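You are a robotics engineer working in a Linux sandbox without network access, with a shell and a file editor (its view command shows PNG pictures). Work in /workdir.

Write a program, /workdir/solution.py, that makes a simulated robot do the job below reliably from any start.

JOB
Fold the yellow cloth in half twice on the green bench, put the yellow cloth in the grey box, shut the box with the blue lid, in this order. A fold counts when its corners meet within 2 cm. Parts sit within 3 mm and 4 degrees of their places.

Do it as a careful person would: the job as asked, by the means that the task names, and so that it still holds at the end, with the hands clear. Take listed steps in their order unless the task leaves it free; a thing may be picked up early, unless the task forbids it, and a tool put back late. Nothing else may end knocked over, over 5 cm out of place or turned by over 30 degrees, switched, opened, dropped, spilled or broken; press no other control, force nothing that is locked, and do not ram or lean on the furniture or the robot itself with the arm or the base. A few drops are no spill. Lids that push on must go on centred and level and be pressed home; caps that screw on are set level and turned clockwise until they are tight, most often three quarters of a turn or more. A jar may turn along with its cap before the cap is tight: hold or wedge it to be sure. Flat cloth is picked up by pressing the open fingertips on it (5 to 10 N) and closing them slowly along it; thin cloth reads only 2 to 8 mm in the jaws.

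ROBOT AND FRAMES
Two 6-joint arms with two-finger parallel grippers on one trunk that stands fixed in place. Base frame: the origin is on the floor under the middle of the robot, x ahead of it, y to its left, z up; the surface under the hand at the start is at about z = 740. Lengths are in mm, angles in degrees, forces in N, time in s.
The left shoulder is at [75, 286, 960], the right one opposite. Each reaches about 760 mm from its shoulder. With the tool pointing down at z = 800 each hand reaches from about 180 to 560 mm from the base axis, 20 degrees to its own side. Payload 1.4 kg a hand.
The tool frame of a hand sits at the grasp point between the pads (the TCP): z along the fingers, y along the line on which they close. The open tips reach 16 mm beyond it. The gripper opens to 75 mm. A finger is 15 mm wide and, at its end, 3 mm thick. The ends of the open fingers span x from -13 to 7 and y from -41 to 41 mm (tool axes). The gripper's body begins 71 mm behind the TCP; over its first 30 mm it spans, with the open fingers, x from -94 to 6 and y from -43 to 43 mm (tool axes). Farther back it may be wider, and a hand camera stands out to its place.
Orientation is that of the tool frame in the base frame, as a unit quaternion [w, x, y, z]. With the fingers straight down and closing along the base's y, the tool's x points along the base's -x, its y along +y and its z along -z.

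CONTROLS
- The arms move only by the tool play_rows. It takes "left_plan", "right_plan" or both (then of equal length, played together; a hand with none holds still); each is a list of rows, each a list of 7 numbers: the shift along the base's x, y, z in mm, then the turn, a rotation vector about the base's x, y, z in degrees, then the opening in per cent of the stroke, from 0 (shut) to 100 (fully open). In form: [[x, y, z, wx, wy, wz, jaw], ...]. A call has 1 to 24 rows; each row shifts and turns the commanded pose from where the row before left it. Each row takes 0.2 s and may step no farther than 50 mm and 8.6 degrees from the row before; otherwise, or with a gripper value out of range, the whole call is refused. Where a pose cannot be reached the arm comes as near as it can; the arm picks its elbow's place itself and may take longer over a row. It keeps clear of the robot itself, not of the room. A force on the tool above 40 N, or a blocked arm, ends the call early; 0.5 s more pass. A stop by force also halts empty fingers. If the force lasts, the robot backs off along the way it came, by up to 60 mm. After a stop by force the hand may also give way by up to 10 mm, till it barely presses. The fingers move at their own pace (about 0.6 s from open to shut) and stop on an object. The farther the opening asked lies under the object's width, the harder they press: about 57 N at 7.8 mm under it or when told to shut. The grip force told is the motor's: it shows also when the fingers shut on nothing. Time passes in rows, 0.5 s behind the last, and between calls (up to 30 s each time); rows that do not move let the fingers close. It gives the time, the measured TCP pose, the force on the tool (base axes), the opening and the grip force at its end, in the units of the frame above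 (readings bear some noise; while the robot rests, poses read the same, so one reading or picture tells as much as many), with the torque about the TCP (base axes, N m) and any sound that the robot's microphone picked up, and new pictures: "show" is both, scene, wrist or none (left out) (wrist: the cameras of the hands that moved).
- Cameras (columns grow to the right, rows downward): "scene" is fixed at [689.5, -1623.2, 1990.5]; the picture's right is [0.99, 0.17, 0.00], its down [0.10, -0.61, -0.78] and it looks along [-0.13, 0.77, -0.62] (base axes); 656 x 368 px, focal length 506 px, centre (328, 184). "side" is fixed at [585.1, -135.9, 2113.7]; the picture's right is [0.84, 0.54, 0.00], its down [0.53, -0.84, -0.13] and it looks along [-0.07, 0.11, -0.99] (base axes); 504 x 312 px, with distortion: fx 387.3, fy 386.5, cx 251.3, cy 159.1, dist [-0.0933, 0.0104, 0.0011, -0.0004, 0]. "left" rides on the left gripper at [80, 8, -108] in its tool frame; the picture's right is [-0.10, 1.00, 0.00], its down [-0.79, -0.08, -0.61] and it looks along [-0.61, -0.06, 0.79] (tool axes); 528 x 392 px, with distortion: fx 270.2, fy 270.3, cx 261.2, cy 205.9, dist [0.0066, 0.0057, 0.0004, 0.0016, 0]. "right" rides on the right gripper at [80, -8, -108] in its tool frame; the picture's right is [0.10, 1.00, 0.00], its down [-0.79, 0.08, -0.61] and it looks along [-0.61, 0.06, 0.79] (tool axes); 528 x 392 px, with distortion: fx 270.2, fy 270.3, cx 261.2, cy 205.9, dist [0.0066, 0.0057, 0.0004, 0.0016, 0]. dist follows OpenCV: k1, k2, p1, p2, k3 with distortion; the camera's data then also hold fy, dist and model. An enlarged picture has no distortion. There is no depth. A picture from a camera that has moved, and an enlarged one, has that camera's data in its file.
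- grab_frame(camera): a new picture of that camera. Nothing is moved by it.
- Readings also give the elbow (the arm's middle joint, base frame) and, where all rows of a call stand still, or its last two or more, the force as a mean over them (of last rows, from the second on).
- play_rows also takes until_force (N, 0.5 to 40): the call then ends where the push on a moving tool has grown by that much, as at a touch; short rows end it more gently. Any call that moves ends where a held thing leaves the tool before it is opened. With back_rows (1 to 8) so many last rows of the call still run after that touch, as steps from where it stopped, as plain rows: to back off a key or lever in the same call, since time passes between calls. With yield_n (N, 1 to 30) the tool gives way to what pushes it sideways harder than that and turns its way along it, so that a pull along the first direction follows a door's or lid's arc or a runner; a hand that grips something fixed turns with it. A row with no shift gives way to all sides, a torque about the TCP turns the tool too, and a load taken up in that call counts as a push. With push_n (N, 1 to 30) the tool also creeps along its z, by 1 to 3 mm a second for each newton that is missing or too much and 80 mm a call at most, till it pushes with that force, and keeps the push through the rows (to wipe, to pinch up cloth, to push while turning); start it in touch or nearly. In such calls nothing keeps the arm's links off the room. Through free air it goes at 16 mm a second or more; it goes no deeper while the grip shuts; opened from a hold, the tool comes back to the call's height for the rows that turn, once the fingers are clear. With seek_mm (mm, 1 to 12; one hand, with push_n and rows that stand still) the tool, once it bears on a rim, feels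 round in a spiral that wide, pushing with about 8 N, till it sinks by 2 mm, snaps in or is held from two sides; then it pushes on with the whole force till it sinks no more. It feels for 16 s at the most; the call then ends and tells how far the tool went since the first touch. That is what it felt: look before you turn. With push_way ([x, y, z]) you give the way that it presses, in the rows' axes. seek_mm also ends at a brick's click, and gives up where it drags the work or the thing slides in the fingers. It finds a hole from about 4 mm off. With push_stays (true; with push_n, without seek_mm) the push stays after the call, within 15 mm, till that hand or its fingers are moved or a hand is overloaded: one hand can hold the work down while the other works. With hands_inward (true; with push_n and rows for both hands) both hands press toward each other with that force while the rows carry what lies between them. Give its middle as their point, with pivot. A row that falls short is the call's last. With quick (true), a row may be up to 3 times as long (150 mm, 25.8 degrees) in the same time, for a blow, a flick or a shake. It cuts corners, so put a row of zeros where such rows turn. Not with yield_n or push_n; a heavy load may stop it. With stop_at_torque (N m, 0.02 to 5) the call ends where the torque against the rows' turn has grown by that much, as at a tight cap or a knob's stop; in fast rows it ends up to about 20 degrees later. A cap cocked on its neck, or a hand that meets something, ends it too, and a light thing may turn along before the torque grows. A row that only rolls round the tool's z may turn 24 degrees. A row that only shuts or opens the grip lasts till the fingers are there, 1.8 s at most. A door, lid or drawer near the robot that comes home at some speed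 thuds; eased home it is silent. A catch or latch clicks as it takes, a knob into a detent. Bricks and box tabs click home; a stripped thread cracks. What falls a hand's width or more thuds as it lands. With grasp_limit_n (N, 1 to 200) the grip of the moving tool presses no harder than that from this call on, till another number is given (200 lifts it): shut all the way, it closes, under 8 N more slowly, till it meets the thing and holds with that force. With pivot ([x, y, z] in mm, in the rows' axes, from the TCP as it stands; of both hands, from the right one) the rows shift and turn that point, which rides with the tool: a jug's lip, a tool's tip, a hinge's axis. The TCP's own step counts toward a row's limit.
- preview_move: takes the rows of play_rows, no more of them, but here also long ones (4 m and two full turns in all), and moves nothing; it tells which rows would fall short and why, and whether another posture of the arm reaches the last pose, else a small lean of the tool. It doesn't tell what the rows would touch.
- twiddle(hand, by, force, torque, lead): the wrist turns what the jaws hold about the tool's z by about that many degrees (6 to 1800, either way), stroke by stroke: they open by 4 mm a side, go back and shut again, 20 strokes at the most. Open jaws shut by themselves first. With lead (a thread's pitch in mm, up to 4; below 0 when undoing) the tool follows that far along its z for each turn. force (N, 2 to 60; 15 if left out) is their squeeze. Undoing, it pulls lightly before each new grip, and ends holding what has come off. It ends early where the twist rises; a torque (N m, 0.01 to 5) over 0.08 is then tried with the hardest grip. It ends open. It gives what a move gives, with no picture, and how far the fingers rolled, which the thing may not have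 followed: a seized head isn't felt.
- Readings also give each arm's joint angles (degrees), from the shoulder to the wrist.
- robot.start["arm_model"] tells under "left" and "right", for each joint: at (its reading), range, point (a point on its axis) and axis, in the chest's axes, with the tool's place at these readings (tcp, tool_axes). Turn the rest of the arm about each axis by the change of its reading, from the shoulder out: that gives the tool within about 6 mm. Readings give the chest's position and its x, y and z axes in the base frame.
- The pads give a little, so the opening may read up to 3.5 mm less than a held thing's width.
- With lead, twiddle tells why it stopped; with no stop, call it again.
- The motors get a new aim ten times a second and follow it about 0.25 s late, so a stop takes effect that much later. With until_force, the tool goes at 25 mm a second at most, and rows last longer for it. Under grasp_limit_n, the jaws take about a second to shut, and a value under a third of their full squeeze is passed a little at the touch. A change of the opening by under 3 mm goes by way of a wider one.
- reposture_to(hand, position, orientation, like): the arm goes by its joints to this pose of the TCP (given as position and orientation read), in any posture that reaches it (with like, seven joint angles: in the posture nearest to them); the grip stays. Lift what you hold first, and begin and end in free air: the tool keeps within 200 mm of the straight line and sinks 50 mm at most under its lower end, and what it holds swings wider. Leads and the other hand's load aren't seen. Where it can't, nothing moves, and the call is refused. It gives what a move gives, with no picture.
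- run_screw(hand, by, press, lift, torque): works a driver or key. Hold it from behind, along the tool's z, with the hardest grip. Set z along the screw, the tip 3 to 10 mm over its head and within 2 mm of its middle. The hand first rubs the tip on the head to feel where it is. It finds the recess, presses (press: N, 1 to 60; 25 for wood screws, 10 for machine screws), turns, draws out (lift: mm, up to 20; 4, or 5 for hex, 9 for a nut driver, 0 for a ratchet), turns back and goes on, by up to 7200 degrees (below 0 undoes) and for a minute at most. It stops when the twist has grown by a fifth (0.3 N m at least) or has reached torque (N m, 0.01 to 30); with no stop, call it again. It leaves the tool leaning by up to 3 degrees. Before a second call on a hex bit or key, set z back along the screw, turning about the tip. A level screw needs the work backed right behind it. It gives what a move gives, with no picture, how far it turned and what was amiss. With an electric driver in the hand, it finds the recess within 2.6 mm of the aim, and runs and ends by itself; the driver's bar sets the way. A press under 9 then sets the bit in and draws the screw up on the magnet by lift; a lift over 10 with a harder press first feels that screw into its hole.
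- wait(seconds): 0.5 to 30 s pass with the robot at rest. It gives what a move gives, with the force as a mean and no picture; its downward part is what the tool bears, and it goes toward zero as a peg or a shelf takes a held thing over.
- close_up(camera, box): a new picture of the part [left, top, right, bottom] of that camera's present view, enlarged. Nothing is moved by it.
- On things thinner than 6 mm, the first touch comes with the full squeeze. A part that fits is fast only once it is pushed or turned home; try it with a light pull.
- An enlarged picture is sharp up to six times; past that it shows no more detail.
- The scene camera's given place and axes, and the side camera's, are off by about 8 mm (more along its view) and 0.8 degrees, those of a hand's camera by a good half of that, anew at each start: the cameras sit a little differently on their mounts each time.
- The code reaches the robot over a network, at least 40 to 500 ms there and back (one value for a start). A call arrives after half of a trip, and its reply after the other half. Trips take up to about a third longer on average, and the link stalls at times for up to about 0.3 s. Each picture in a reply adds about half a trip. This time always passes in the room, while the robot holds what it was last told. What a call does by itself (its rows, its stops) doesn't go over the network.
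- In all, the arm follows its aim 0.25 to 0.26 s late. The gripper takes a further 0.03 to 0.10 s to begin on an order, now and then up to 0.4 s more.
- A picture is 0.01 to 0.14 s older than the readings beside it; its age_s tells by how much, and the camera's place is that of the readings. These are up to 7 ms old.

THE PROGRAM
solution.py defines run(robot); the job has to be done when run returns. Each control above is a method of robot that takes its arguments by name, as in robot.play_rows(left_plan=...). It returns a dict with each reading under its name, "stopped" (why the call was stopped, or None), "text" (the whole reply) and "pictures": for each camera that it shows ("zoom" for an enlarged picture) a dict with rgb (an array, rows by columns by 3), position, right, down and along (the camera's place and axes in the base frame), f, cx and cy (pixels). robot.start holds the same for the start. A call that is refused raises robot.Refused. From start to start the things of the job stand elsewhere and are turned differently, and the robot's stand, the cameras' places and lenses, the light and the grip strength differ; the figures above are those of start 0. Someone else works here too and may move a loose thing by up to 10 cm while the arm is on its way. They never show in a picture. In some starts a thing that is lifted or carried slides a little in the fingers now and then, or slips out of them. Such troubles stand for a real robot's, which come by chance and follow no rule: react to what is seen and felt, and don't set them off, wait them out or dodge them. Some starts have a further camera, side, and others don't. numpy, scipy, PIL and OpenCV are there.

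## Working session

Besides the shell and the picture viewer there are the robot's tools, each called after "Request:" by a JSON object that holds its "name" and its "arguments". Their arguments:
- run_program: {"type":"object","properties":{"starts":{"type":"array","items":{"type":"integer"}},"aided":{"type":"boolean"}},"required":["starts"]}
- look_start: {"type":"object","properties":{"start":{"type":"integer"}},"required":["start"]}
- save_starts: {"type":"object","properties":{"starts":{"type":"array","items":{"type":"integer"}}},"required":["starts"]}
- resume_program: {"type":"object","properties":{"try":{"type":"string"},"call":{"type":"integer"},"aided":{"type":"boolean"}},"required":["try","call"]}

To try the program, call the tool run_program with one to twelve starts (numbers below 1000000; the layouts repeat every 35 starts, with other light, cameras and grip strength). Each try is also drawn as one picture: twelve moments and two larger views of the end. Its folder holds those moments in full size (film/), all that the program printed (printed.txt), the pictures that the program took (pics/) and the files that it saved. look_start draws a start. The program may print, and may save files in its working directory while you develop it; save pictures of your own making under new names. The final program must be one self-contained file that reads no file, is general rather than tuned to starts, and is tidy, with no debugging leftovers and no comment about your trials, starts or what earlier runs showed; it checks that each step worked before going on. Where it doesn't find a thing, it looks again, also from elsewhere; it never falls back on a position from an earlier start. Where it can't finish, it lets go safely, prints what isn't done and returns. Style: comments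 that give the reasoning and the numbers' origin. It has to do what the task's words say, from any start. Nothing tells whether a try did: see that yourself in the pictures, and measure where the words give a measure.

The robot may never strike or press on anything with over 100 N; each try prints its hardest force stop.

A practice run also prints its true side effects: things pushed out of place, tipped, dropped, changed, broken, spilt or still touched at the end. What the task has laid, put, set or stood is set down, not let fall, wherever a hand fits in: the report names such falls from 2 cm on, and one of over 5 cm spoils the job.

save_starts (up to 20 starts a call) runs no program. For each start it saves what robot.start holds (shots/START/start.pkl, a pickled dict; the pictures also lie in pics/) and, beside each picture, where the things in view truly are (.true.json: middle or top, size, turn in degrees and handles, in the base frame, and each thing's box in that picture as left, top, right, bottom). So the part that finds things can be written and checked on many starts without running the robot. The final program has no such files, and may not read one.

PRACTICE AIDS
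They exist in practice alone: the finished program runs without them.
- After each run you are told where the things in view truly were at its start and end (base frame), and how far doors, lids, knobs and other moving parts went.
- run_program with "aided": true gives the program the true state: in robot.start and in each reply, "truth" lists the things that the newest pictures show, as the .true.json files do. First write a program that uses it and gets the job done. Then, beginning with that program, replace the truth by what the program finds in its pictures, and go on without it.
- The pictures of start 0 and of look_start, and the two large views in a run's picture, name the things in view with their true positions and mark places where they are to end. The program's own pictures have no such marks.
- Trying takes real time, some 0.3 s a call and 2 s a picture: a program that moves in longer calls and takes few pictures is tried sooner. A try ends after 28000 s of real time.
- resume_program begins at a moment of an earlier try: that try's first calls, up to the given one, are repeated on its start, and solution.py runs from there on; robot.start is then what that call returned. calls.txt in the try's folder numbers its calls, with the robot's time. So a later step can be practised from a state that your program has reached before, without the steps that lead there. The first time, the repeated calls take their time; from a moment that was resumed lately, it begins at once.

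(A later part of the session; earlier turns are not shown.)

```bash
cd /workdir && ls && wc -l src/* dev/*.py dev/*.sh && cat dev/x.sh dev/l.sh && cat src/a_base.py
```

```text
__pycache__
dev
pics
runs
shots
solution.py
src
start0
   690 src/a_base.py
   117 src/b_job.py
   392 src/c_cloth.py
   172 src/d_lid.py
   286 src/dbg.py
     1 dev/_ck.py
     1 dev/_p.py
   666 dev/a_base_old.py
    81 dev/an_cal.py
   481 dev/b_job_old.py
     8 dev/boxes.py
    13 dev/cams.py
   561 dev/core.py
    86 dev/dbg.py
     0 dev/e.py
    27 dev/e1.py
    19 dev/e10.py
    34 dev/e11.py
    12 dev/e12.py
    21 dev/e13.py
    33 dev/e14.py
    88 dev/e15.py
    44 dev/e16.py
    81 dev/e17.py
    90 dev/e18.py
    57 dev/e19.py
    41 dev/e2.py
    59 dev/e20.py
    41 dev/e21.py
   102 dev/e22.py
    46 dev/e23.py
    98 dev/e24.py
   145 dev/e25.py
    54 dev/e27.py
     6 dev/e3.py
     5 dev/e4.py
    17 dev/e5.py
    33 dev/e6.py
     8 dev/e7.py
     7 dev/e8.py
    24 dev/e9.py
    21 dev/e_cal.py
    12 dev/ev.py
    13 dev/ex.py
    23 dev/f1.py
    24 dev/f1a.py
    10 dev/f2.py
    16 dev/f3.py
     6 dev/f4.py
   149 dev/fold.py
    47 dev/kin.py
    11 dev/lay.py
    83 dev/lib0.py
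    13 dev/list.py
    19 dev/mont.py
     7 dev/off.py
     9 dev/om.py
    15 dev/om2.py
    11 dev/om3.py
    22 dev/q1.py
     7 dev/r22.py
     8 dev/r25.py
    22 dev/reg.py
     7 dev/sm.py
    19 dev/t1.py
     9 dev/t2.py
    17 dev/t_away.py
    41 dev/t_cal.py
    15 dev/t_flip.py
    15 dev/t_k.py
    19 dev/t_plan.py
    13 dev/t_reach.py
    14 dev/t_spat.py
    32 dev/t_sq.py
     7 dev/t_x.py
    14 dev/tips.py
     6 dev/wrap.py
     6 dev/b.sh
     4 dev/g.sh
     2 dev/l.sh
     1 dev/mk.sh
     3 dev/mkr.sh
     1 dev/res.sh
     4 dev/v.sh
     2 dev/x.sh
  5546 total
# usage: x.sh exp.py 'VAR dict'
cd /workdir; echo "VAR=$2" > dev/_p.py; cat src/a_base.py src/b_job.py src/c_cloth.py src/d_lid.py src/dbg.py dev/_p.py $1 dev/wrap.py > solution.py; python3 -m py_compile solution.py; python3 -m pyflakes solution.py 2>/dev/null | grep -v "multiple\|unused\|redefinition"; date
cd /workdir; date; n=$(ls runs | tail -1 | cut -c1-3)
for d in $(ls -dv runs/${n}_*); do echo "${d##*start}: $(grep -E "$1" $d/log.txt | grep -v 'moved. [123] ' | sed -E 's/\.0\b//g; s/array//g; s/stopped in row//; s/the commanded pose is now the measured one//' | cut -c1-${W:-150} | tr '\n' '|')"; done
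import math
import re
from collections import namedtuple

import cv2
import numpy as np
from scipy import ndimage
from scipy.spatial.transform import Rotation

UP = np.array([0.0, 0.0, 1.0])
AHEAD = np.array([1.0, 0.0, 0.0])
DOWN = np.diag([-1.0, 1.0, -1.0])
JOINTS = [0, 1, 3, 4, 5, 6]
STROKE = 75.0
EMPTY = 0.8
TIP = np.array([4.0, 0.0, 16.0])
APEX = np.array([7.0, 38.5, 14.0])
STIFFNESS = np.array([80.0, 80.0, 80.0, 10.0, 10.0, 10.0])
ERROR_MEAN = np.r_[np.zeros(6), 0.04, 0.06, 0.45, np.zeros(9)]
ERROR_SIGMA = np.r_[1.5, 1.5, 1.5, 3, 3, 3, 0.03, 0.04, 0.2, 4, 4, 8, 0.5, 0.5, 0.5, 15, 15, 15]
PLAY = np.array([0.2, 0.15, 0.15, 0.25, 0.25, 0.3])
EASINGS = sorted((math.hypot(tilt, twist), tilt, twist) for tilt in range(-30, 55, 5) for twist in range(0, 40, 6))
EDGE_TERMS = 5
CELL = 4.0
GRID = np.stack(np.meshgrid(np.arange(140, 900, CELL), np.arange(-640, 640, CELL), 0.0, indexing="ij"), -1)[:, :, 0]

Slab = namedtuple("Slab", "name colour half radius depth top knob")
LID = Slab("lid", "blue", 102.0, 10.0, 3.0, 9.0, 26.0)
BOX = Slab("box", "grey", 100.0, 9.0, 45.0, 45.0, 0.0)
KNOB = 13.0
# (z, least x, greatest x, half width at the least)
HULL = [(16, -13, 7, 0), (-12, -35, 15, 10), (-40, -60, 22, 20), (-71, -94, 30, 43), (-101, -94, 105, 43)]


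class Trouble(Exception):
    """A step did not work."""


def turn(degrees):
    return cv2.Rodrigues(np.radians(np.asarray(degrees, float)))[0]


def turn_vector(matrix):
    return np.degrees(Rotation.from_matrix(matrix).as_rotvec())


def unit(v):
    return np.asarray(v, float) / np.linalg.norm(v)


def heading(degrees):
    return np.array([np.cos(np.radians(degrees)), np.sin(np.radians(degrees)), 0.0])


def bearing(v):
    return np.degrees(np.arctan2(v[1], v[0]))


def wrap(degrees, period=360.0):
    return (degrees + period / 2) % period - period / 2


def hand_axes(yaw=0.0, tilt=0.0):
    return turn([0, 0, yaw]) @ turn([0, -tilt, 0]) @ DOWN


def fit(blocks, mean, sigma, scales, first=None):
    x = np.array(mean if first is None else first, float)
    weight = 1.0 / np.asarray(sigma, float) ** 2
    for scale in scales:
        normal, slope = np.diag(weight), weight * (x - mean)
        for function, index in blocks:
            part = x[index]
            miss = function(part)
            if len(miss) == 0:
                continue
            jac = np.array([function(part + 1e-3 * e) - miss for e in np.eye(len(part))]).T / 1e-3
            trust = 1.0 / (1.0 + (miss / scale) ** 2)
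            normal[np.ix_(index, index)] += jac.T @ (jac * trust[:, None])
            slope[index] += jac.T @ (trust * miss)
        x -= np.linalg.solve(normal, slope)
    return x


class Arm:
    def __init__(self, name, start):
        self.name = name
        self.side = 1 if name == "left" else -1
        model, chest = start["arm_model"][name], np.array(start["chest position"])
        self.zero = np.array(model["at"])[JOINTS]
        self.limits = np.array(model["range"])[JOINTS]
        self.points = np.array(model["point"])[JOINTS] + chest
        self.axes = np.array([unit(a) for a in np.array(model["axis"])[JOINTS]])
        self.tool = (np.array(model["tcp"]) + chest,
                     Rotation.from_matrix(np.array(model["tool_axes"]).T).as_matrix())
        self.base = self.points[0]
        place, rot, points, _ = self.chain(np.array([0, 0, 90, 90, 90, 0]))
        self.shoulder = points[1] - self.base
        self.wrist = rot.T @ (np.array([points[5][0], place[1], points[4][2]]) - place)
        forearm = points[3] - points[2]
        self.lengths = points[2][2] - points[1][2], np.linalg.norm(forearm), points[3][2] - points[4][2]
        self.crook = math.atan2(forearm[2], forearm[0])
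        self.errors = ERROR_MEAN.copy()
        self.trim = np.zeros(6)
        self.read(start)
        self.command = self.chain(self.angles)[:2]
        self.adrift = True
        self.jaw = self.width
        place, axes = camera_pose(start["pictures"][name])
        self.mount = (self.command[1].T @ (place - self.command[0]), self.command[1].T @ axes)

    def read(self, reply):
        self.angles = np.array(reply[self.name + "_joint angles"])[JOINTS]
        self.width = reply[self.name + "_gripper_width"]
        self.force = np.array(reply.get(self.name + "_mean force", reply[self.name + "_ft_force"]))

    def chain(self, angles):
        rot, shift, points, axes = np.eye(3), np.zeros(3), [], []
        for point, axis, angle in zip(self.points, self.axes, angles - self.zero):
            points.append(rot @ point + shift)
            axes.append(rot @ axis)
            rot = rot @ turn(axis * angle)
            shift = points[-1] - rot @ point
        return rot @ self.tool[0] + shift, rot @ self.tool[1], np.array(points), np.array(axes)

    def moments(self, angles):
        place, rot, points, axes = self.chain(angles)
        masses = [(2, points[2], 9.0), (3, points[3], 8.0), (6, place + rot @ [-40, 0, -120], 12.0)]
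        return np.array([sum(np.cross(at - points[j], -UP * newtons) @ axes[j] / 1000
                             for link, at, newtons in masses if link > j) for j in (1, 2, 3)])

    def slack(self, angles, errors=None, moments=None):
        errors = self.errors if errors is None else errors
        moments = self.moments(angles) if moments is None else moments
        return errors[:6] + np.r_[0, errors[6:9] * moments, 0, 0]

    def pose(self):
        place, rot = self.chain(self.angles + self.slack(self.angles))[:2]
        return place + self.errors[15:], rot

    def tip(self):
        place, rot = self.pose()
        return place + rot @ TIP

    def lens(self, errors=None):
        errors = self.errors if errors is None else errors
        return self.mount[0] + self.mount[1] @ errors[9:12], self.mount[1] @ turn(errors[12:15])

    def camera(self, angles, errors=None, moments=None, play=0.0):
        errors = self.errors if errors is None else errors
        place, rot = self.chain(angles + self.slack(angles, errors, moments) + play)[:2]
        offset, axes = self.lens(errors)
        return place + errors[15:] + rot @ offset, rot @ axes

    def solve(self, place, rot, margin=0.0):
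        wrist = place - self.errors[15:] + rot @ self.wrist - self.base
        swing = math.atan2(wrist[1], wrist[0])
        cos, sin = math.cos(swing), math.sin(swing)
        x, _, z = (np.array([[cos, sin, 0], [-sin, cos, 0], [0, 0, 1]]) @ rot).T
        pitch = math.atan2(z[0], z[2]) % (2 * math.pi)
        level = np.array([math.cos(pitch), 0, -math.sin(pitch)])
        roll = math.atan2(x @ [-z[1] * math.sin(pitch), math.hypot(z[0], z[2]), -z[1] * math.cos(pitch)], x @ level)
        upper, fore, link = self.lengths
        out = math.hypot(wrist[0], wrist[1]) - self.shoulder[0] - link * math.sin(pitch)
        high = wrist[2] - self.shoulder[2] - link * math.cos(pitch)
        bend = (out ** 2 + high ** 2 - upper ** 2 - fore ** 2) / (2 * upper * fore)
        if abs(bend) > math.cos(math.radians(3 * margin)):
            return None
        bend = math.acos(bend)
        lift = math.atan2(out, high) - math.atan2(fore * math.sin(bend), upper + fore * math.cos(bend))
        elbow = bend + self.crook
        angles = np.degrees([-self.side * swing, lift, elbow, pitch - lift - elbow,
                             math.pi / 2 + self.side * math.asin(z[1]), -self.side * roll])
        inside = (angles > self.limits[:, 0] + margin).all() and (angles < self.limits[:, 1] - margin).all()
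        return angles if inside else None

    def reaches(self, tip, rot, margin=6.0):
        place = tip - rot @ TIP
        camera, palm = place + rot @ self.mount[0] - self.base, place - 100 * rot[:, 2] - self.base
        clear = (camera[0] > 130 or camera[2] > -40) and palm[0] > 170
        return clear and self.solve(place, rot, margin) is not None

    def ease(self, tip, rot, margin=6.0):
        """The reachable axes nearest to the wanted ones, and how far they differ."""
        swing = bearing(tip - self.base)
        back = -np.sign(wrap(bearing(-rot[:, 0]) - swing))
        for cost, tilt, twist in EASINGS:
            eased = turn(heading(swing - 90) * tilt) @ turn(UP * back * twist) @ rot
            if self.reaches(tip, eased, margin):
                return eased, cost
        return rot, np.inf

    def aim(self, tip, rot):
        angles = self.solve(tip - rot @ TIP, rot)
        if angles is None:
            raise Trouble(f"the {self.name} hand cannot reach {np.round(tip)}")
        return angles - self.slack(angles)

    def order(self, tip, rot, push=None):
        angles = self.aim(tip, rot)
        if push is not None:
            points, axes = self.chain(angles)[2:]
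            angles = angles + np.degrees(np.cross(axes, tip - points) @ push / 1000 / STIFFNESS)
        return self.chain(angles + self.trim)[:2]


def camera_pose(picture):
    axes = np.c_[picture["right"], picture["down"], picture["along"]]
    return np.array(picture["position"], float), Rotation.from_matrix(axes).as_matrix()


class View:
    def __init__(self, picture, arm=None):
        self.rgb = picture["rgb"]
        self.arm = arm
        self.angles = None if arm is None else arm.angles.copy()
        self.place, self.axes = camera_pose(picture) if arm is None else arm.camera(arm.angles)
        self.focal = picture["f"]
        self.matrix = np.array([[picture["f"], 0, picture["cx"] - 0.5],
                                [0, picture.get("fy", picture["f"]), picture["cy"] - 0.5], [0, 0, 1]])
        self.dist = np.array(picture.get("dist", np.zeros(5)), float)
        hsv = cv2.cvtColor(cv2.GaussianBlur(self.rgb, (0, 0), 0.7), cv2.COLOR_RGB2HSV).astype(int)
        hue, sat, val = 2 * hsv[..., 0], hsv[..., 1], hsv[..., 2]
        self.yellow = (hue > 32) & (hue < 70) & (sat > 145) & (val > 35)
        self.green = (hue > 80) & (hue < 190) & (sat > 45) & (val > 18)
        self.blue = (hue > 205) & (hue < 250) & (sat > 80) & (val > 40)
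        self.grey = (sat < 60) & (val > 55) & ~self.green

    def rays(self, pixels):
        if len(pixels) == 0:
            return np.zeros((0, 3))
        flat = cv2.undistortPoints(np.array(pixels, float).reshape(-1, 1, 2), self.matrix, self.dist)
        return np.c_[flat.reshape(-1, 2), np.ones(len(pixels))]

    def on_level(self, pixels, z):
        rays = self.rays(pixels) @ self.axes.T
        return self.place + rays * ((z - self.place[2]) / np.minimum(rays[:, 2:], -1e-3))

    def pixels(self, points):
        local = (np.asarray(points, float).reshape(-1, 3) - self.place) @ self.axes
        flat = local[:, :2] / np.maximum(local[:, 2:], 1e-6)
        ahead = (local[:, 2] > 1) & (np.abs(flat).max(axis=1) < 1.5)
        x, y = np.where(ahead[:, None], flat, 0.0).T
        k1, k2, p1, p2, k3 = self.dist
        r2 = x * x + y * y
        radial = 1 + r2 * (k1 + r2 * (k2 + r2 * k3))
        bent = np.c_[x * radial + 2 * p1 * x * y + p2 * (r2 + 2 * x * x),
                     y * radial + p1 * (r2 + 2 * y * y) + 2 * p2 * x * y]
        return np.where(ahead[:, None], bent * np.diag(self.matrix)[:2] + self.matrix[:2, 2], -1e4)

    def at(self, image, pixels, order=0):
        pixels = np.asarray(pixels)
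        return ndimage.map_coordinates(image, [pixels[..., 1], pixels[..., 0]], order=order)

    def border(self, mask, outside, shade, every=5):
        """Sub-pixel points where the mask meets the outside mask."""
        labels, _ = ndimage.label(mask)
        mask = mask & (np.bincount(labels.ravel())[labels] > 300)
        contours = cv2.findContours(mask.astype(np.uint8), cv2.RETR_EXTERNAL, cv2.CHAIN_APPROX_NONE)[0]
        if not contours:
            return np.zeros((0, 2))
        pixels = np.vstack([c[::every, 0] for c in contours])
        pixels = pixels[((pixels > 6) & (pixels < np.array(mask.shape[::-1]) - 7)).all(axis=1)]
        slope = np.dstack(np.gradient(cv2.GaussianBlur(mask.astype(np.float32), (0, 0), 2))[::-1])
        out = -slope[pixels[:, 1], pixels[:, 0]]
        out /= np.linalg.norm(out, axis=1, keepdims=True) + 1e-9
        keep = self.at(outside, pixels + 5 * out) & self.at(outside, pixels + 3 * out)
        pixels, out = pixels[keep], out[keep]
        steps = np.arange(-4, 4.01, 0.25)
        profile = self.at(shade, pixels[:, None] + steps[:, None] * out[:, None], 1)
        high, low = profile[:, :4].mean(axis=1), profile[:, -4:].mean(axis=1)
        share = np.clip((profile - low[:, None]) / (high - low + 1e-6)[:, None], 0, 1)
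        return pixels + out * (0.25 * share.sum(axis=1) - 4.125)[:, None]

    def yellowness(self):
        return self.rgb.astype(np.float32) @ np.float32([1.0, 0.3, -0.8])

    def rim(self, colour):
        rgb = self.rgb.astype(np.float32)
        return self.border(getattr(self, colour), self.green, rgb @ np.float32([0.5, -1.0, 0.5]), 3)
< truncated lines 380-507 >
...depth[:, None],
                                        x[:8].reshape(4, 2), x[9:shape].reshape(4, -1))
            slant = np.abs(ways[:, 2]) / np.hypot(ways[:, 2], (ways[:, :2] * normals).sum(axis=1))
            return off * slant * view.focal / depth / 0.7
        return miss

    def apex_block(view, sign, ray):
        def miss(x):
            offset, axes = view.arm.lens(x)
            local = (APEX * [1, sign, 1] - offset) @ axes
            return (local[:2] / local[2] - ray[:2]) * view.focal / 0.7
        return miss

    def square(x):
        sides = np.linalg.norm(x.reshape(4, 2) - np.roll(x.reshape(4, 2), 1, axis=0), axis=1)
        return np.r_[(sides - sides.mean()) / 4, (np.linalg.norm(x[:2] - x[4:6]) - np.linalg.norm(x[2:4] - x[6:])) / 10]

    def anchor_block(arm):
        angles = np.mean([view.angles for view in views if view.arm is arm], axis=0)
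        read, moments = arm.chain(angles)[0], arm.moments(angles)
        return lambda x: (arm.chain(angles + arm.slack(angles, x, moments))[0] + x[15:] - read) / 4

    blocks += [(square, np.arange(8))] + [(anchor_block(arm), own[arm]) for arm in arms]
    for view in views:
        play = sum(map(len, mean)) + np.arange(6)
        mean.append(np.zeros(6))
        sigma.append(PLAY)
        pixels = view.cloth_border()
        near = np.linalg.norm(view.on_level(pixels, bench) - corners.mean(axis=0), axis=1) < 300
        edges.append((edge_block(view, view.rays(pixels[near]), view.arm.moments(view.angles)),
                      np.r_[np.arange(shape), own[view.arm], play]))
        blocks += [(apex_block(view, sign, view.rays([pixel])[0]), own[view.arm])
                   for sign, pixel in finger_apexes(view).items()]
    x = fit(edges + blocks, np.concatenate(mean), np.concatenate(sigma), [60, 40, 25, 15, 10, 6, 4, 3, 2, 2, 2, 2])
    for arm in arms:
        arm.errors = x[own[arm]]
    misses = [np.percentile(np.abs(f(x[i])), 75) * 0.7 if len(f(x[i])) else 0.0 for f, i in edges]
    play = np.abs([x[i[-6:]] / PLAY for _, i in edges]).max()
    note("calibrate", x[8], np.round(misses, 2).tolist(), play, len(blocks) - 3)  #D
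    return Sheet(np.c_[x[:8].reshape(4, 2), np.full(4, x[8])], x[9:shape].reshape(4, -1)), max(misses) < 1.5 and play < 4


def spot_slab(views, slab, height, least=0.25):
    """Rough pose of the box or lid: a square rimmed with its colour, with green all round it."""
    counts = np.zeros((3, GRID[..., 0].size))
    for view in views:
        pixels = view.pixels(GRID + UP * height)
        counts += [view.at(mask, pixels) for mask in (getattr(view, slab.colour), view.yellow, view.green)]
    seen = counts.sum(axis=0).reshape(GRID.shape[:2]) > 0
    own, yellow, green = (counts / (counts.sum(axis=0) + 1e-6)).reshape(3, *GRID.shape[:2]).astype(np.float32)
    reach = np.arange(-38, 39) * CELL
    offsets = np.stack(np.meshgrid(reach, reach, 0.0, indexing="ij"), -1)[:, :, 0]
    best = 0.0, None
    for yaw in range(-42, 48, 6):
        out = np.abs(offsets @ turn(UP * yaw)).max(axis=-1) - slab.half
        score = 1.0
        for share, low, high in ((own + yellow, -slab.half - 1, -2), (own, -18, -2), (green + 0.4 * ~seen, 2, 18)):
            zone = ((out > low) & (out < high)).astype(np.float32)
            score = score * cv2.filter2D(share.astype(np.float32), -1, zone / zone.sum(), borderType=cv2.BORDER_CONSTANT)
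        if score.max() > best[0]:
            best = score.max(), (GRID.reshape(-1, 3)[score.argmax()] + UP * height, turn(UP * yaw))
    note("spot", slab.name, best[0], best[1] and (best[1][0], bearing(best[1][1][:, 0])))  #D
    return best[1] if best[0] > least else None


def trace_slab(views, slab, guess, sigma, gate=25.0):
    """Fits the silhouette; gives the pose and how many of the four sides were seen to fit."""
    rays = [view.rays(view.rim(slab.colour)) @ view.axes.T for view in views]
    eyes = np.vstack([np.tile(view.place, (len(own), 1)) for view, own in zip(views, rays)])
    rays = np.vstack(rays)
    steep = rays[:, 2] < -0.3
    eyes, rays = eyes[steep], rays[steep]

    def pose(x):
        return guess[0] + x[:3], turn(x[3:]) @ guess[1]

    def grazes(x):
        place, rot = pose(x)
        start, way = (eyes - place) @ rot, rays @ rot
        depth = (np.linspace(0, -slab.depth, 2 + int(slab.depth / 6)) - start[:, 2:]) / way[:, 2:]
        points = start[:, None, :2] + way[:, None, :2] * depth[..., None]
        corner = np.abs(points) - (slab.half - slab.radius)
        out = np.linalg.norm(np.maximum(corner, 0), axis=-1) + np.minimum(corner.max(axis=-1), 0) - slab.radius
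        return out.min(axis=1), points[np.arange(len(out)), out.argmin(axis=1)]

    near = np.abs(grazes(np.zeros(6))[0]) < gate
    eyes, rays = eyes[near], rays[near]
    x = fit([(lambda x: grazes(x)[0], np.arange(6))], np.zeros(6), sigma, [15, 10, 6, 3, 2, 1, 1, 0.7])
    out, points = grazes(x)
    points = points[np.abs(out) < 1.5]
    sides = np.bincount(np.round(np.arctan2(points[:, 1], points[:, 0]) / (np.pi / 2)).astype(int) % 4, minlength=4)
    note("trace", slab.name, pose(x)[0], turn_vector(pose(x)[1]), sides, len(out), np.round(np.median(np.abs(out)), 2) if len(out) else None)  #D
    return pose(x), int((sides >= 10).sum())


def between(a, b, t):
    return a[0] + t * (b[0] - a[0]), turn(t * turn_vector(b[1] @ a[1].T)) @ a[1]


def viewpoint(arm, target, distance, yaw, tilt=0.0, ahead=22.0):
    """A pose from which the hand camera sees the target, `ahead` degrees off the tool's z."""
    for extra in range(0, 60, 5):
        rot = turn(heading(bearing(target - arm.base) - 90) * extra) @ hand_axes(yaw, tilt)
        sight = rot @ [-np.sin(np.radians(ahead)), 0, np.cos(np.radians(ahead))]
        tip = target - distance * sight + rot @ (TIP - arm.mount[0])
        if arm.reaches(tip, rot):
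            return tip, rot
    return None


class Rig:
    def __init__(self, robot):
        self.robot = robot
        self.left, self.right = self.arms = [Arm(name, robot.start) for name in ("left", "right")]
        self.fixed = [name for name in ("scene", "side") if name in robot.start["pictures"]]
        self.bench = 740.0
        self.reply = robot.start
        self.free = np.zeros(GRID.shape[:2], bool)
        self.places = {"cloth": None, "box": None, "lid": None}
        self.size = None

    def play(self, commands, jaws=None, **options):
        """commands: arm -> list of commanded poses, one for each row."""
        count, done = len(next(iter(commands.values()))), 0
        while done < count:
            part, plans = range(done, min(done + 24, count)), {}
            for arm, poses in commands.items():
                rows = plans[arm.name + "_plan"] = []
                for k in part:
                    arm.jaw = arm.jaw if jaws is None else jaws[k]
                    step = np.r_[poses[k][0] - arm.command[0], turn_vector(poses[k][1] @ arm.command[1].T)]
                    step /= max(1.0, np.linalg.norm(step[:3]) / 49, np.linalg.norm(step[3:]) / 8.5)
                    rows.append([*step.tolist(), float(np.clip(100 * arm.jaw / STROKE, 0, 100))])
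                    arm.command = arm.command[0] + step[:3], turn(step[3:]) @ arm.command[1]
            self.reply = self.robot.play_rows(**plans, **options)
            for arm in self.arms:
                arm.read(self.reply)
            stopped, done = self.reply["stopped"] or "", part.stop
            if stopped or "out of reach" in self.reply["text"]:
                note("STOPPED", self.reply["time_s"], [k.replace("out of reach, approached as far as the arm can","short")[:105] for k in self.reply["text"].split("\n") if not re.match("(left|right|chest|time)[_ ][a-z_ ]*:|stops so|.*joints allow", k)], [a.width for a in commands])  #D
                for arm in commands:
                    if stopped or arm.name + " hand out of reach" in self.reply["text"]:
                        arm.command, arm.adrift = arm.chain(arm.angles)[:2], True
                row = re.search(r"row (\d+)", stopped)
                if row and "left the tool" in stopped and all(arm.width > EMPTY for arm in commands):
                    done = min(part.start + int(row.group(1)), count - 1)
                elif stopped or max(map(float, re.findall(r"short by ([\d.]+) mm", self.reply["text"])), default=99) > 12:
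                    return False
        return True

    def follow(self, tracks, speed, jaw=None, **options):
        """tracks: arm -> commanded poses to pass through; speed in mm/s."""
        tracks = {arm: [arm.command] + list(track) for arm, track in tracks.items()}
        cost = np.max([[max(np.linalg.norm(b[0] - a[0]) / (0.2 * speed),
                            np.linalg.norm(turn_vector(b[1] @ a[1].T)) / min(8.0, 0.1 * speed), 1e-6)
                        for a, b in zip(track, track[1:])] for track in tracks.values()], axis=0)
        marks = np.r_[0, np.cumsum(cost)]
        pace = np.ones(int(np.ceil(marks[-1])) + 1)
        pace[0] = pace[-1] = 0.5
        where = np.interp(np.cumsum(pace) / pace.sum() * marks[-1], marks, np.arange(len(marks)))
        legs = np.minimum(where.astype(int), len(cost) - 1)
        commands = {arm: [between(track[k], track[k + 1], w - k) for k, w in zip(legs, where)]
                    for arm, track in tracks.items()}
        return self.play(commands, None if jaw is None else [jaw] * len(where), **options)

    def move(self, stations, speed=100.0, jaw=None):
        """stations: a list of dicts arm -> (tip, axes), passed in straight lines."""
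        if not self.follow({arm: [arm.order(*poses[arm]) for poses in stations] for arm in stations[0]}, speed, jaw):
            raise Trouble("a move was cut short")

    def travel(self, goals, jaw=None):
        tracks = {}
        for arm, (tip, rot) in goals.items():
            arm.trim = np.zeros(6)
            goal = arm.aim(tip, rot)
            track = [arm.chain(arm.angles + t * (goal - arm.angles))[:2] for t in np.linspace(0, 1, 9)]
            floor = min(track[0][0][2], track[-1][0][2])
            tracks[arm] = [(place + UP * max(0.0, floor - place[2]), axes) for place, axes in track[1:]]
        if not self.follow(tracks, 220.0, jaw):
            return False
        for arm in goals:
            if arm.adrift:
                self.anchor(arm)
        return True

    def allows(self, stations):
        """Asks the robot whether it would pass these stations clear of itself."""
        plans = {}
        for arm in stations[0]:
            if any(arm.solve(poses[arm][0] - poses[arm][1] @ TIP, poses[arm][1]) is None for poses in stations):
                return False
            track = [arm.command] + [arm.order(*poses[arm]) for poses in stations]
            plans[arm.name + "_plan"] = [[*(b[0] - a[0]).tolist(), *turn_vector(b[1] @ a[1].T).tolist(), min(100.0, 100 * arm.jaw / STROKE)]
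                                         for a, b in zip(track, track[1:])]
        text = self.robot.preview_move(**plans)["text"]
        if "fall short" in text: note("preview", text[:150])  #D
        return "fall short" not in text

    def anchor(self, arm):
        x, y, z, w = Rotation.from_matrix(arm.command[1]).as_quat()
        try:
            self.reply = self.robot.reposture_to(hand=arm.name, position=arm.command[0].tolist(), orientation=[w, x, y, z],
                                                 like=self.reply[arm.name + "_joint angles"])
        except self.robot.Refused:
            return
        arm.read(self.reply)
        arm.adrift = False

    def settle(self, poses, tolerance=1.0):
        for _ in range(3):
            off = {arm: pose for arm, pose in poses.items()
                   if np.linalg.norm((arm.tip() - pose[0]) * [1, 1, 0.5]) > tolerance
                   or np.linalg.norm(turn_vector(arm.pose()[1] @ pose[1].T)) > 0.5 * tolerance}
            if not off:
                break
            for arm, pose in off.items():
                arm.trim = np.clip(arm.trim + 0.8 * (arm.aim(*pose) - arm.angles), -2, 2)
            self.play({arm: [arm.order(*pose)] * 2 for arm, pose in off.items()})
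        show(self, "settled", list(poses), poses)  #D

    def press(self, poses, force):
        tracks = {arm: [arm.order(tip - UP, rot), arm.order(tip, rot, -force * UP)] for arm, (tip, rot) in poses.items()}
        if not self.follow(tracks, 40.0):
            raise Trouble("the hand met something on its way down")

    def hold(self, arms, jaws):
        return self.play({arm: [arm.command] * len(jaws) for arm in arms}, jaws)

    def home(self, arm):
        return np.array([280.0, arm.side * 330.0, self.bench + 220]), hand_axes()

    def look(self, arm):
        return View(self.robot.grab_frame(camera=arm.name)["pictures"][arm.name], arm)

    def look_fixed(self):
        return [View(self.robot.grab_frame(camera=name)["pictures"][name]) for name in self.fixed]

    def chart(self, views):
        free, taken = False, False
        for view in views:
            pixels = view.pixels(GRID + UP * self.bench)
            free = free | view.at(view.green | view.yellow, pixels)
            taken = taken | view.at(view.blue | view.grey, pixels)
        self.free = np.where(free | taken, free, self.free.ravel()).reshape(self.free.shape)

    def room(self):
        """A function: how far points lie inside the free part of the bench (below 0: outside)."""
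        free = ndimage.binary_closing(self.free, iterations=2)
        depth = CELL * (ndimage.distance_transform_edt(free) - ndimage.distance_transform_edt(~free))
        return lambda points: ndimage.map_coordinates(depth, ((points - GRID[0, 0])[:, :2] / CELL).T, order=1, mode="nearest")

    def gap(self, points):
        """How near the points come to the box, the lid or its knob."""
        least = np.inf
        for slab in (BOX, LID):
            pose = self.places[slab.name]
            if pose is not None:
                local = (points - pose[0]) @ pose[1]
                for half, top in ((slab.half, 0.0), (KNOB, slab.knob)):
                    out = np.c_[np.abs(local[:, :2]) - half, local[:, 2] - top]
                    least = min(least, (np.linalg.norm(np.maximum(out, 0), axis=1) + np.minimum(out.max(axis=1), 0)).min())
        return least


def hull(stations, jaw):
    """Points on the outside of the hands at these stations."""
    local = np.array([(x, sign * max(half, jaw / 2 + 4), z) for z, low, high, half in HULL
                      for x in np.linspace(low, high, 5) for sign in (-1, 0, 1)]) - TIP
    return np.vstack([tip + local @ rot.T for poses in stations for tip, rot in poses.values()])


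def eased(poses):
    return {arm: (tip, arm.ease(tip, rot)[0]) for arm, (tip, rot) in poses.items()}


def shifted(poses, shift):
    return {arm: (tip + shift, rot) for arm, (tip, rot) in poses.items()}


def raised(poses, height):
    return eased(shifted(poses, UP * height))
```

```bash
cd /workdir && cat src/b_job.py && cat src/d_lid.py
```

```text
# (forward, outward, distance, yaw, tilt, ahead)
SURVEY = [(0, 120, 380, -10, 0, 18), (0, 120, 330, -95, 0, 20), (60, 130, 260, 45, -10, 15),
          (40, 90, 230, -25, 20, 31), (-90, 160, 260, -50, 0, 15)]
SEARCH = [(400, 150), (600, 150), (400, 400), (600, 400)]


def view_from(rig, goals):
    goals = {arm: goal for arm, goal in goals.items() if goal is not None}
    if goals:
        rig.travel(goals, STROKE)
    return [rig.look(arm) for arm in goals]


def search(rig, finder):
    """Looks all over the bench till the finder gives something."""
    views = rig.look_fixed()
    for x, y in SEARCH:
        found = finder(views)
        if found is not None:
            return found
        views += view_from(rig, {arm: viewpoint(arm, np.array([x, arm.side * y, rig.bench]), 400, 0) for arm in rig.arms})
    return finder(views)


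def note_slabs(rig, views, least):
    rig.chart(views)
    for slab in (BOX, LID):
        rig.places[slab.name] = spot_slab(views, slab, rig.bench + slab.top, least) or rig.places[slab.name]


def survey(rig):
    for _ in range(3):
        corners = search(rig, lambda views: find_cloth(views, rig.bench))
        if corners is None:
            raise Trouble("the cloth is not to be seen")
        views = []
        for forward, outward, distance, yaw, tilt, ahead in SURVEY:
            views += view_from(rig, {arm: viewpoint(arm, corners.mean(axis=0) + [forward, arm.side * outward, 0],
                                                    distance, arm.side * yaw, tilt, ahead) for arm in rig.arms})
        corners = find_cloth(views, rig.bench)
        if corners is None:
            continue
        sheet, agreed = calibrate(rig.arms, views, corners, rig.bench)
        if agreed:
            rig.bench = sheet.middle[2]
            for view in views:
                view.place, view.axes = view.arm.camera(view.angles)
            note_slabs(rig, views, 0.25)
            rig.places["cloth"], rig.size = sheet.middle, sheet.lengths.mean()
            return sheet
        for arm in rig.arms:
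            arm.errors = ERROR_MEAN.copy()
    raise Trouble("the pictures of the cloth do not agree")


def inspect(rig):
    for _ in range(3):
        middle = rig.places["cloth"]
        views = view_from(rig, {arm: viewpoint(arm, middle + [0, arm.side * 120, 0], 350, -65 * arm.side, ahead=19) for arm in rig.arms})
        note_slabs(rig, views, 0.45)
        sheet = trace_sheet(views, rig.bench, 10.0)
        if sheet is None:
            corners = search(rig, lambda views: find_cloth(views, rig.bench))
            if corners is None:
                break
            rig.places["cloth"] = corners.mean(axis=0)
            continue
        rig.places["cloth"] = sheet.middle
        note("inspect", np.round(sheet.corners[:, :2]).tolist(), sheet.lengths); draw(rig, views, sheet, "inspect")  #D
        if np.linalg.norm(sheet.middle - middle) < 50:
            return sheet
    raise Trouble("the cloth is not to be seen")


def locate(rig, slab, arm, height=None):
    """The box or lid as one hand's camera sees it from above."""
    height = rig.bench + slab.top if height is None else height
    for _ in range(4):
        guess = rig.places[slab.name] or search(rig, lambda views: spot_slab(views, slab, height))
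        if guess is None:
            break
        views = view_from(rig, {arm: viewpoint(arm, guess[0], 310, 0, -10, 21)})
        for view in views: keep(view.rgb, "locate")  #D
        pose = rig.places[slab.name] = spot_slab(views, slab, height) if views else None
        if pose is not None and np.linalg.norm(pose[0] - guess[0]) < 40:
            pose, sides = trace_slab(views, slab, pose, [10, 10, 1.5, 0.2, 0.2, 5])
            if sides >= 3:
                rig.chart(views)
                rig.places[slab.name] = pose
                return pose, views[0]
    raise Trouble(f"the {slab.name} is not to be seen")


def lies_still(views, sheet):
    points = np.array([sheet.on_edge(k, share) - 9 * sheet.normals[k] + 2 * UP for k in range(4) for share in np.linspace(0.1, 0.9, 9)])
    return sum(view.at(view.green, view.pixels(points)).sum() for view in views) < 3


def extent(view, start, way):
    """How far the cloth reaches from a point along a way, or None where its end is hidden."""
    steps = np.arange(40, 200, 1.0)
    pixels = view.pixels(start + np.outer(steps, way))
    yellow, green = view.at(view.yellow, pixels), view.at(view.green, pixels)
    if not yellow.any():
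        return None
    last = np.nonzero(yellow)[0].max()
    return steps[last] if green[last:last + 12].any() else None


def edge_shift(view, point, inward, half, height):
    """How far inward of a point the cloth's outline passes, or None where it is not seen there."""
    seen = view.on_level(view.cloth_border(1), point[2] + height) - point
    seen = seen[(np.abs(seen @ np.cross(UP, inward)) < half) & (np.abs(seen @ inward) < 16)]
    return np.median(seen @ inward) if len(seen) >= 8 else None


def knob_grip(lid, yaw, tilt):
    rot = turn(np.degrees(np.cross(UP, lid[1][:, 2]))) @ hand_axes(yaw, tilt)
    return lid[0] + 14.5 * lid[1][:, 2] + rot @ (TIP - [-1, 0, 7]), rot


def carried(grip, lid, goal):
    """The hand pose that brings the lid, held with this grip, to the goal."""
    change = goal[1] @ lid[1].T
    return goal[0] + change @ (grip[0] - lid[0]), change @ grip[1]


def plan_lid(arm, lid, goal, aligned):
    best = np.inf, None, None
    own = wrap(bearing(lid[1][:, 0]), 90)
    for yaw in (own + np.arange(-90, 91, 90) if aligned else np.arange(-90, 91, 15)):
        for tilt in range(5, 30 if aligned else 55, 5):
            grip = knob_grip(lid, yaw, tilt)
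            for quarter in range(4):
                end = goal[0], turn(UP * 90 * quarter) @ goal[1]
                twist = abs(wrap(bearing(end[1][:, 0]) - bearing(lid[1][:, 0])))
                cost = tilt + 0.1 * twist + 0.1 * abs(yaw)
                poses = grip, carried(grip, lid, end)
                if cost < best[0] and all(arm.reaches(tip + UP * high, rot, 8.0 if tilt < 35 else 4.0)
                                          for tip, rot in poses for high in (0, 65 if aligned else 35)):
                    best = cost, (yaw, tilt), end
    return best[1:]


def take_lid(rig, arm, lid, yaw, tilt):
    grip = {arm: knob_grip(lid, yaw, tilt)}
    rig.travel(raised(grip, 90), 55)
    rig.move([shifted(grip, 35 * UP)], 70)
    lid, sides = trace_slab([rig.look(arm)], LID, lid, [5, 5, 1, 0.3, 0.3, 3])
    if sides < 2:
        raise Trouble("the lid has been moved")
    grip = {arm: knob_grip(lid, yaw, tilt)}
    rig.move([shifted(grip, 3 * UP)], 50)
    rig.settle(grip, 1.5)
    rig.hold([arm], [40, 30, 20, 10, 10])
    show(rig, "knob", [arm], grip)  #D
    if not 15 < arm.width < 35:
        raise Trouble("the fingers missed the knob")
    in_hand = (arm.tip(), arm.pose()[1]), lid
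    arm.trim = np.zeros(6)
    rig.move([shifted(grip, 20 * UP)], 40)
    return lid_in_hand(rig, arm, in_hand)


def lid_in_hand(rig, arm, in_hand):
    """Where the held lid is now; gives the hand's pose and the lid's."""
    if not 15 < arm.width < 35:
        raise Trouble("the lid slipped out of the fingers")
    hand = arm.tip(), arm.pose()[1]
    view = rig.look(arm)
    keep(view.rgb, "held"); note("expect", carried(in_hand[1], in_hand[0], hand)[0], arm.width)  #D
    lid, sides = trace_slab([view], LID, carried(in_hand[1], in_hand[0], hand), [3, 3, 1.5, 1, 1, 3])
    return hand, lid


def release_lid(rig, arm):
    rig.hold([arm], [28, 34, 42, 50, 50])
    arm.trim = np.zeros(6)
    hand = {arm: (arm.tip(), arm.pose()[1])}
    rig.move([raised(hand, 40), raised(hand, 90)], 70)


def relay(rig, arm, lid):
    room = rig.room()
    rim = np.array([[a, b, 0] for a in (-1, 0, 1) for b in (-1, 0, 1)]) * LID.half
    sites = [np.array([x, y, rig.bench + LID.top]) for x in range(340, 500, 10) for y in range(-80, 90, 10)]
    site = min(sites, key=lambda site: 3 * max(0, 25 - room(site + rim).min()) + math.hypot(site[0] - 400, site[1]))
    grip, goal = plan_lid(arm, lid, (site, np.eye(3)), False)
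    note("relay", site, grip)  #D
    if grip is None:
        raise Trouble("the lid is out of reach")
    hand, lid = take_lid(rig, arm, lid, *grip)
    over = np.r_[goal[0][:2], max(lid[0][2], goal[0][2] + 14)], goal[1]
    rig.places["lid"] = goal
    rig.move([{arm: carried(hand, lid, between(lid, over, t))} for t in (0.25, 0.5, 0.75, 1)], 100)
    hand, lid = lid_in_hand(rig, arm, (hand, lid))
    poses = {arm: carried(hand, lid, goal)}
    rig.move([shifted(poses, 3 * UP)], 40)
    rig.press(poses, 3)
    show(rig, "set", [arm], poses)  #D
    rig.move([poses], 40)
    release_lid(rig, arm)


def put_on(rig, lid, grip, goal):
    arm = rig.right
    hand, lid = take_lid(rig, arm, lid, *grip)
    over = goal[0] + 16 * UP, goal[1]
    high = np.r_[lid[0][:2], max(lid[0][2], over[0][2])], lid[1]
    rig.move([{arm: carried(hand, lid, high)}], 60)
    rig.places["lid"] = goal
    rig.move([{arm: carried(hand, lid, between(high, over, t))} for t in (0.25, 0.5, 0.75, 1)], 100)
    hand, lid = lid_in_hand(rig, arm, (hand, lid))
    poses = {arm: carried(hand, lid, goal)}
    rig.move([shifted(poses, 10 * UP)], 30)
    rig.settle(shifted(poses, 10 * UP), 0.7)
    truth(rig, "above")  #D
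    rig.press(poses, 5)
    show(rig, "seat", [arm], poses); truth(rig, "seat")  #D
    rig.press(poses, 12)
    show(rig, "home", [arm], poses); truth(rig, "home")  #D
    rig.move([poses], 40)
    release_lid(rig, arm)


def seat_miss(lid, box):
    """How far the lid is from its seat: sideways and in height (mm), turned and tipped (degrees)."""
    miss = lid[0] - box[0] - UP * LID.depth
    return (math.hypot(*miss[:2]), abs(miss[2]), abs(wrap(bearing(lid[1][:, 0]) - bearing(box[1][:, 0]), 90)),
            math.degrees(math.acos(min(1.0, lid[1][2, 2]))))


def shut(rig):
    guess, box = rig.places["lid"], rig.places["box"]
    arm = rig.left if guess is None or guess[0][1] > 110 else rig.right
    rig.travel({other: rig.home(other) for other in rig.arms if other is not arm})
    lid = locate(rig, LID, arm, None if guess is None else guess[0][2])[0]
    note("seat miss", np.round(seat_miss(lid, box), 1))  #D
    if np.all(np.array(seat_miss(lid, box)) < [3, 3, 2, 1.5]):
        return True
    grip = None
    if arm is rig.right and lid[0][2] < rig.bench + LID.top + 5:
        box = locate(rig, BOX, arm)[0]
        grip, goal = plan_lid(arm, lid, (box[0] + UP * LID.depth, box[1]), True)
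        note("put on", grip)  #D
    if grip is None:
        relay(rig, arm, lid)
    else:
        put_on(rig, lid, grip, goal)
    return False


def let_go(rig):
    """Sets down whatever the hands hold, opens them and takes them clear."""
    holding = [arm for arm in rig.arms if arm.width > max(EMPTY, arm.jaw + 1)]
    for arm in rig.arms:
        arm.trim = np.zeros(6)
    if holding:
        drop = max(0.0, min(arm.tip()[2] for arm in holding) - rig.bench - 12)
        rig.follow({arm: [(arm.command[0] - drop * UP, arm.command[1])] for arm in holding}, 40, until_force=15)
    for arm in rig.arms:
        rig.hold([arm], [max(arm.width, jaw) for jaw in (10, 20, 30, 40, 45, 45)])
    lift = {arm: max(0.0, rig.bench + 110 - arm.tip()[2]) * UP for arm in rig.arms}
    rig.follow({arm: [(arm.command[0] + lift[arm] + [0, aside * arm.side, 0], arm.command[1]) for aside in (0, 50)] for arm in rig.arms}, 70)


def persist(rig, step, rounds):
    """Each round of a step looks first, and says so if it finds its work done; else it acts."""
    for _ in range(rounds):
        try:
            if step(rig):
                return True
        except (Trouble, rig.robot.Refused) as trouble:
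            print(f"{step.__name__}: {trouble}")
            note("TROUBLE", step.__name__, trouble)  #D
            let_go(rig)
    return False


def run(robot):
    rig = Rig(robot)
    setup(rig)  #D
    steps = [(fold, 8, "fold the cloth in half twice"), (stow, 6, "put the cloth in the box"), (shut, 10, "shut the box")]
    while steps and persist(rig, *steps[0][:2]):
        steps.pop(0)
    rig.travel({arm: rig.home(arm) for arm in rig.arms})
    print("Not done: " + "; ".join(step[2] for step in steps) if steps else "Done.")
    note("END", len(steps))  #D
```

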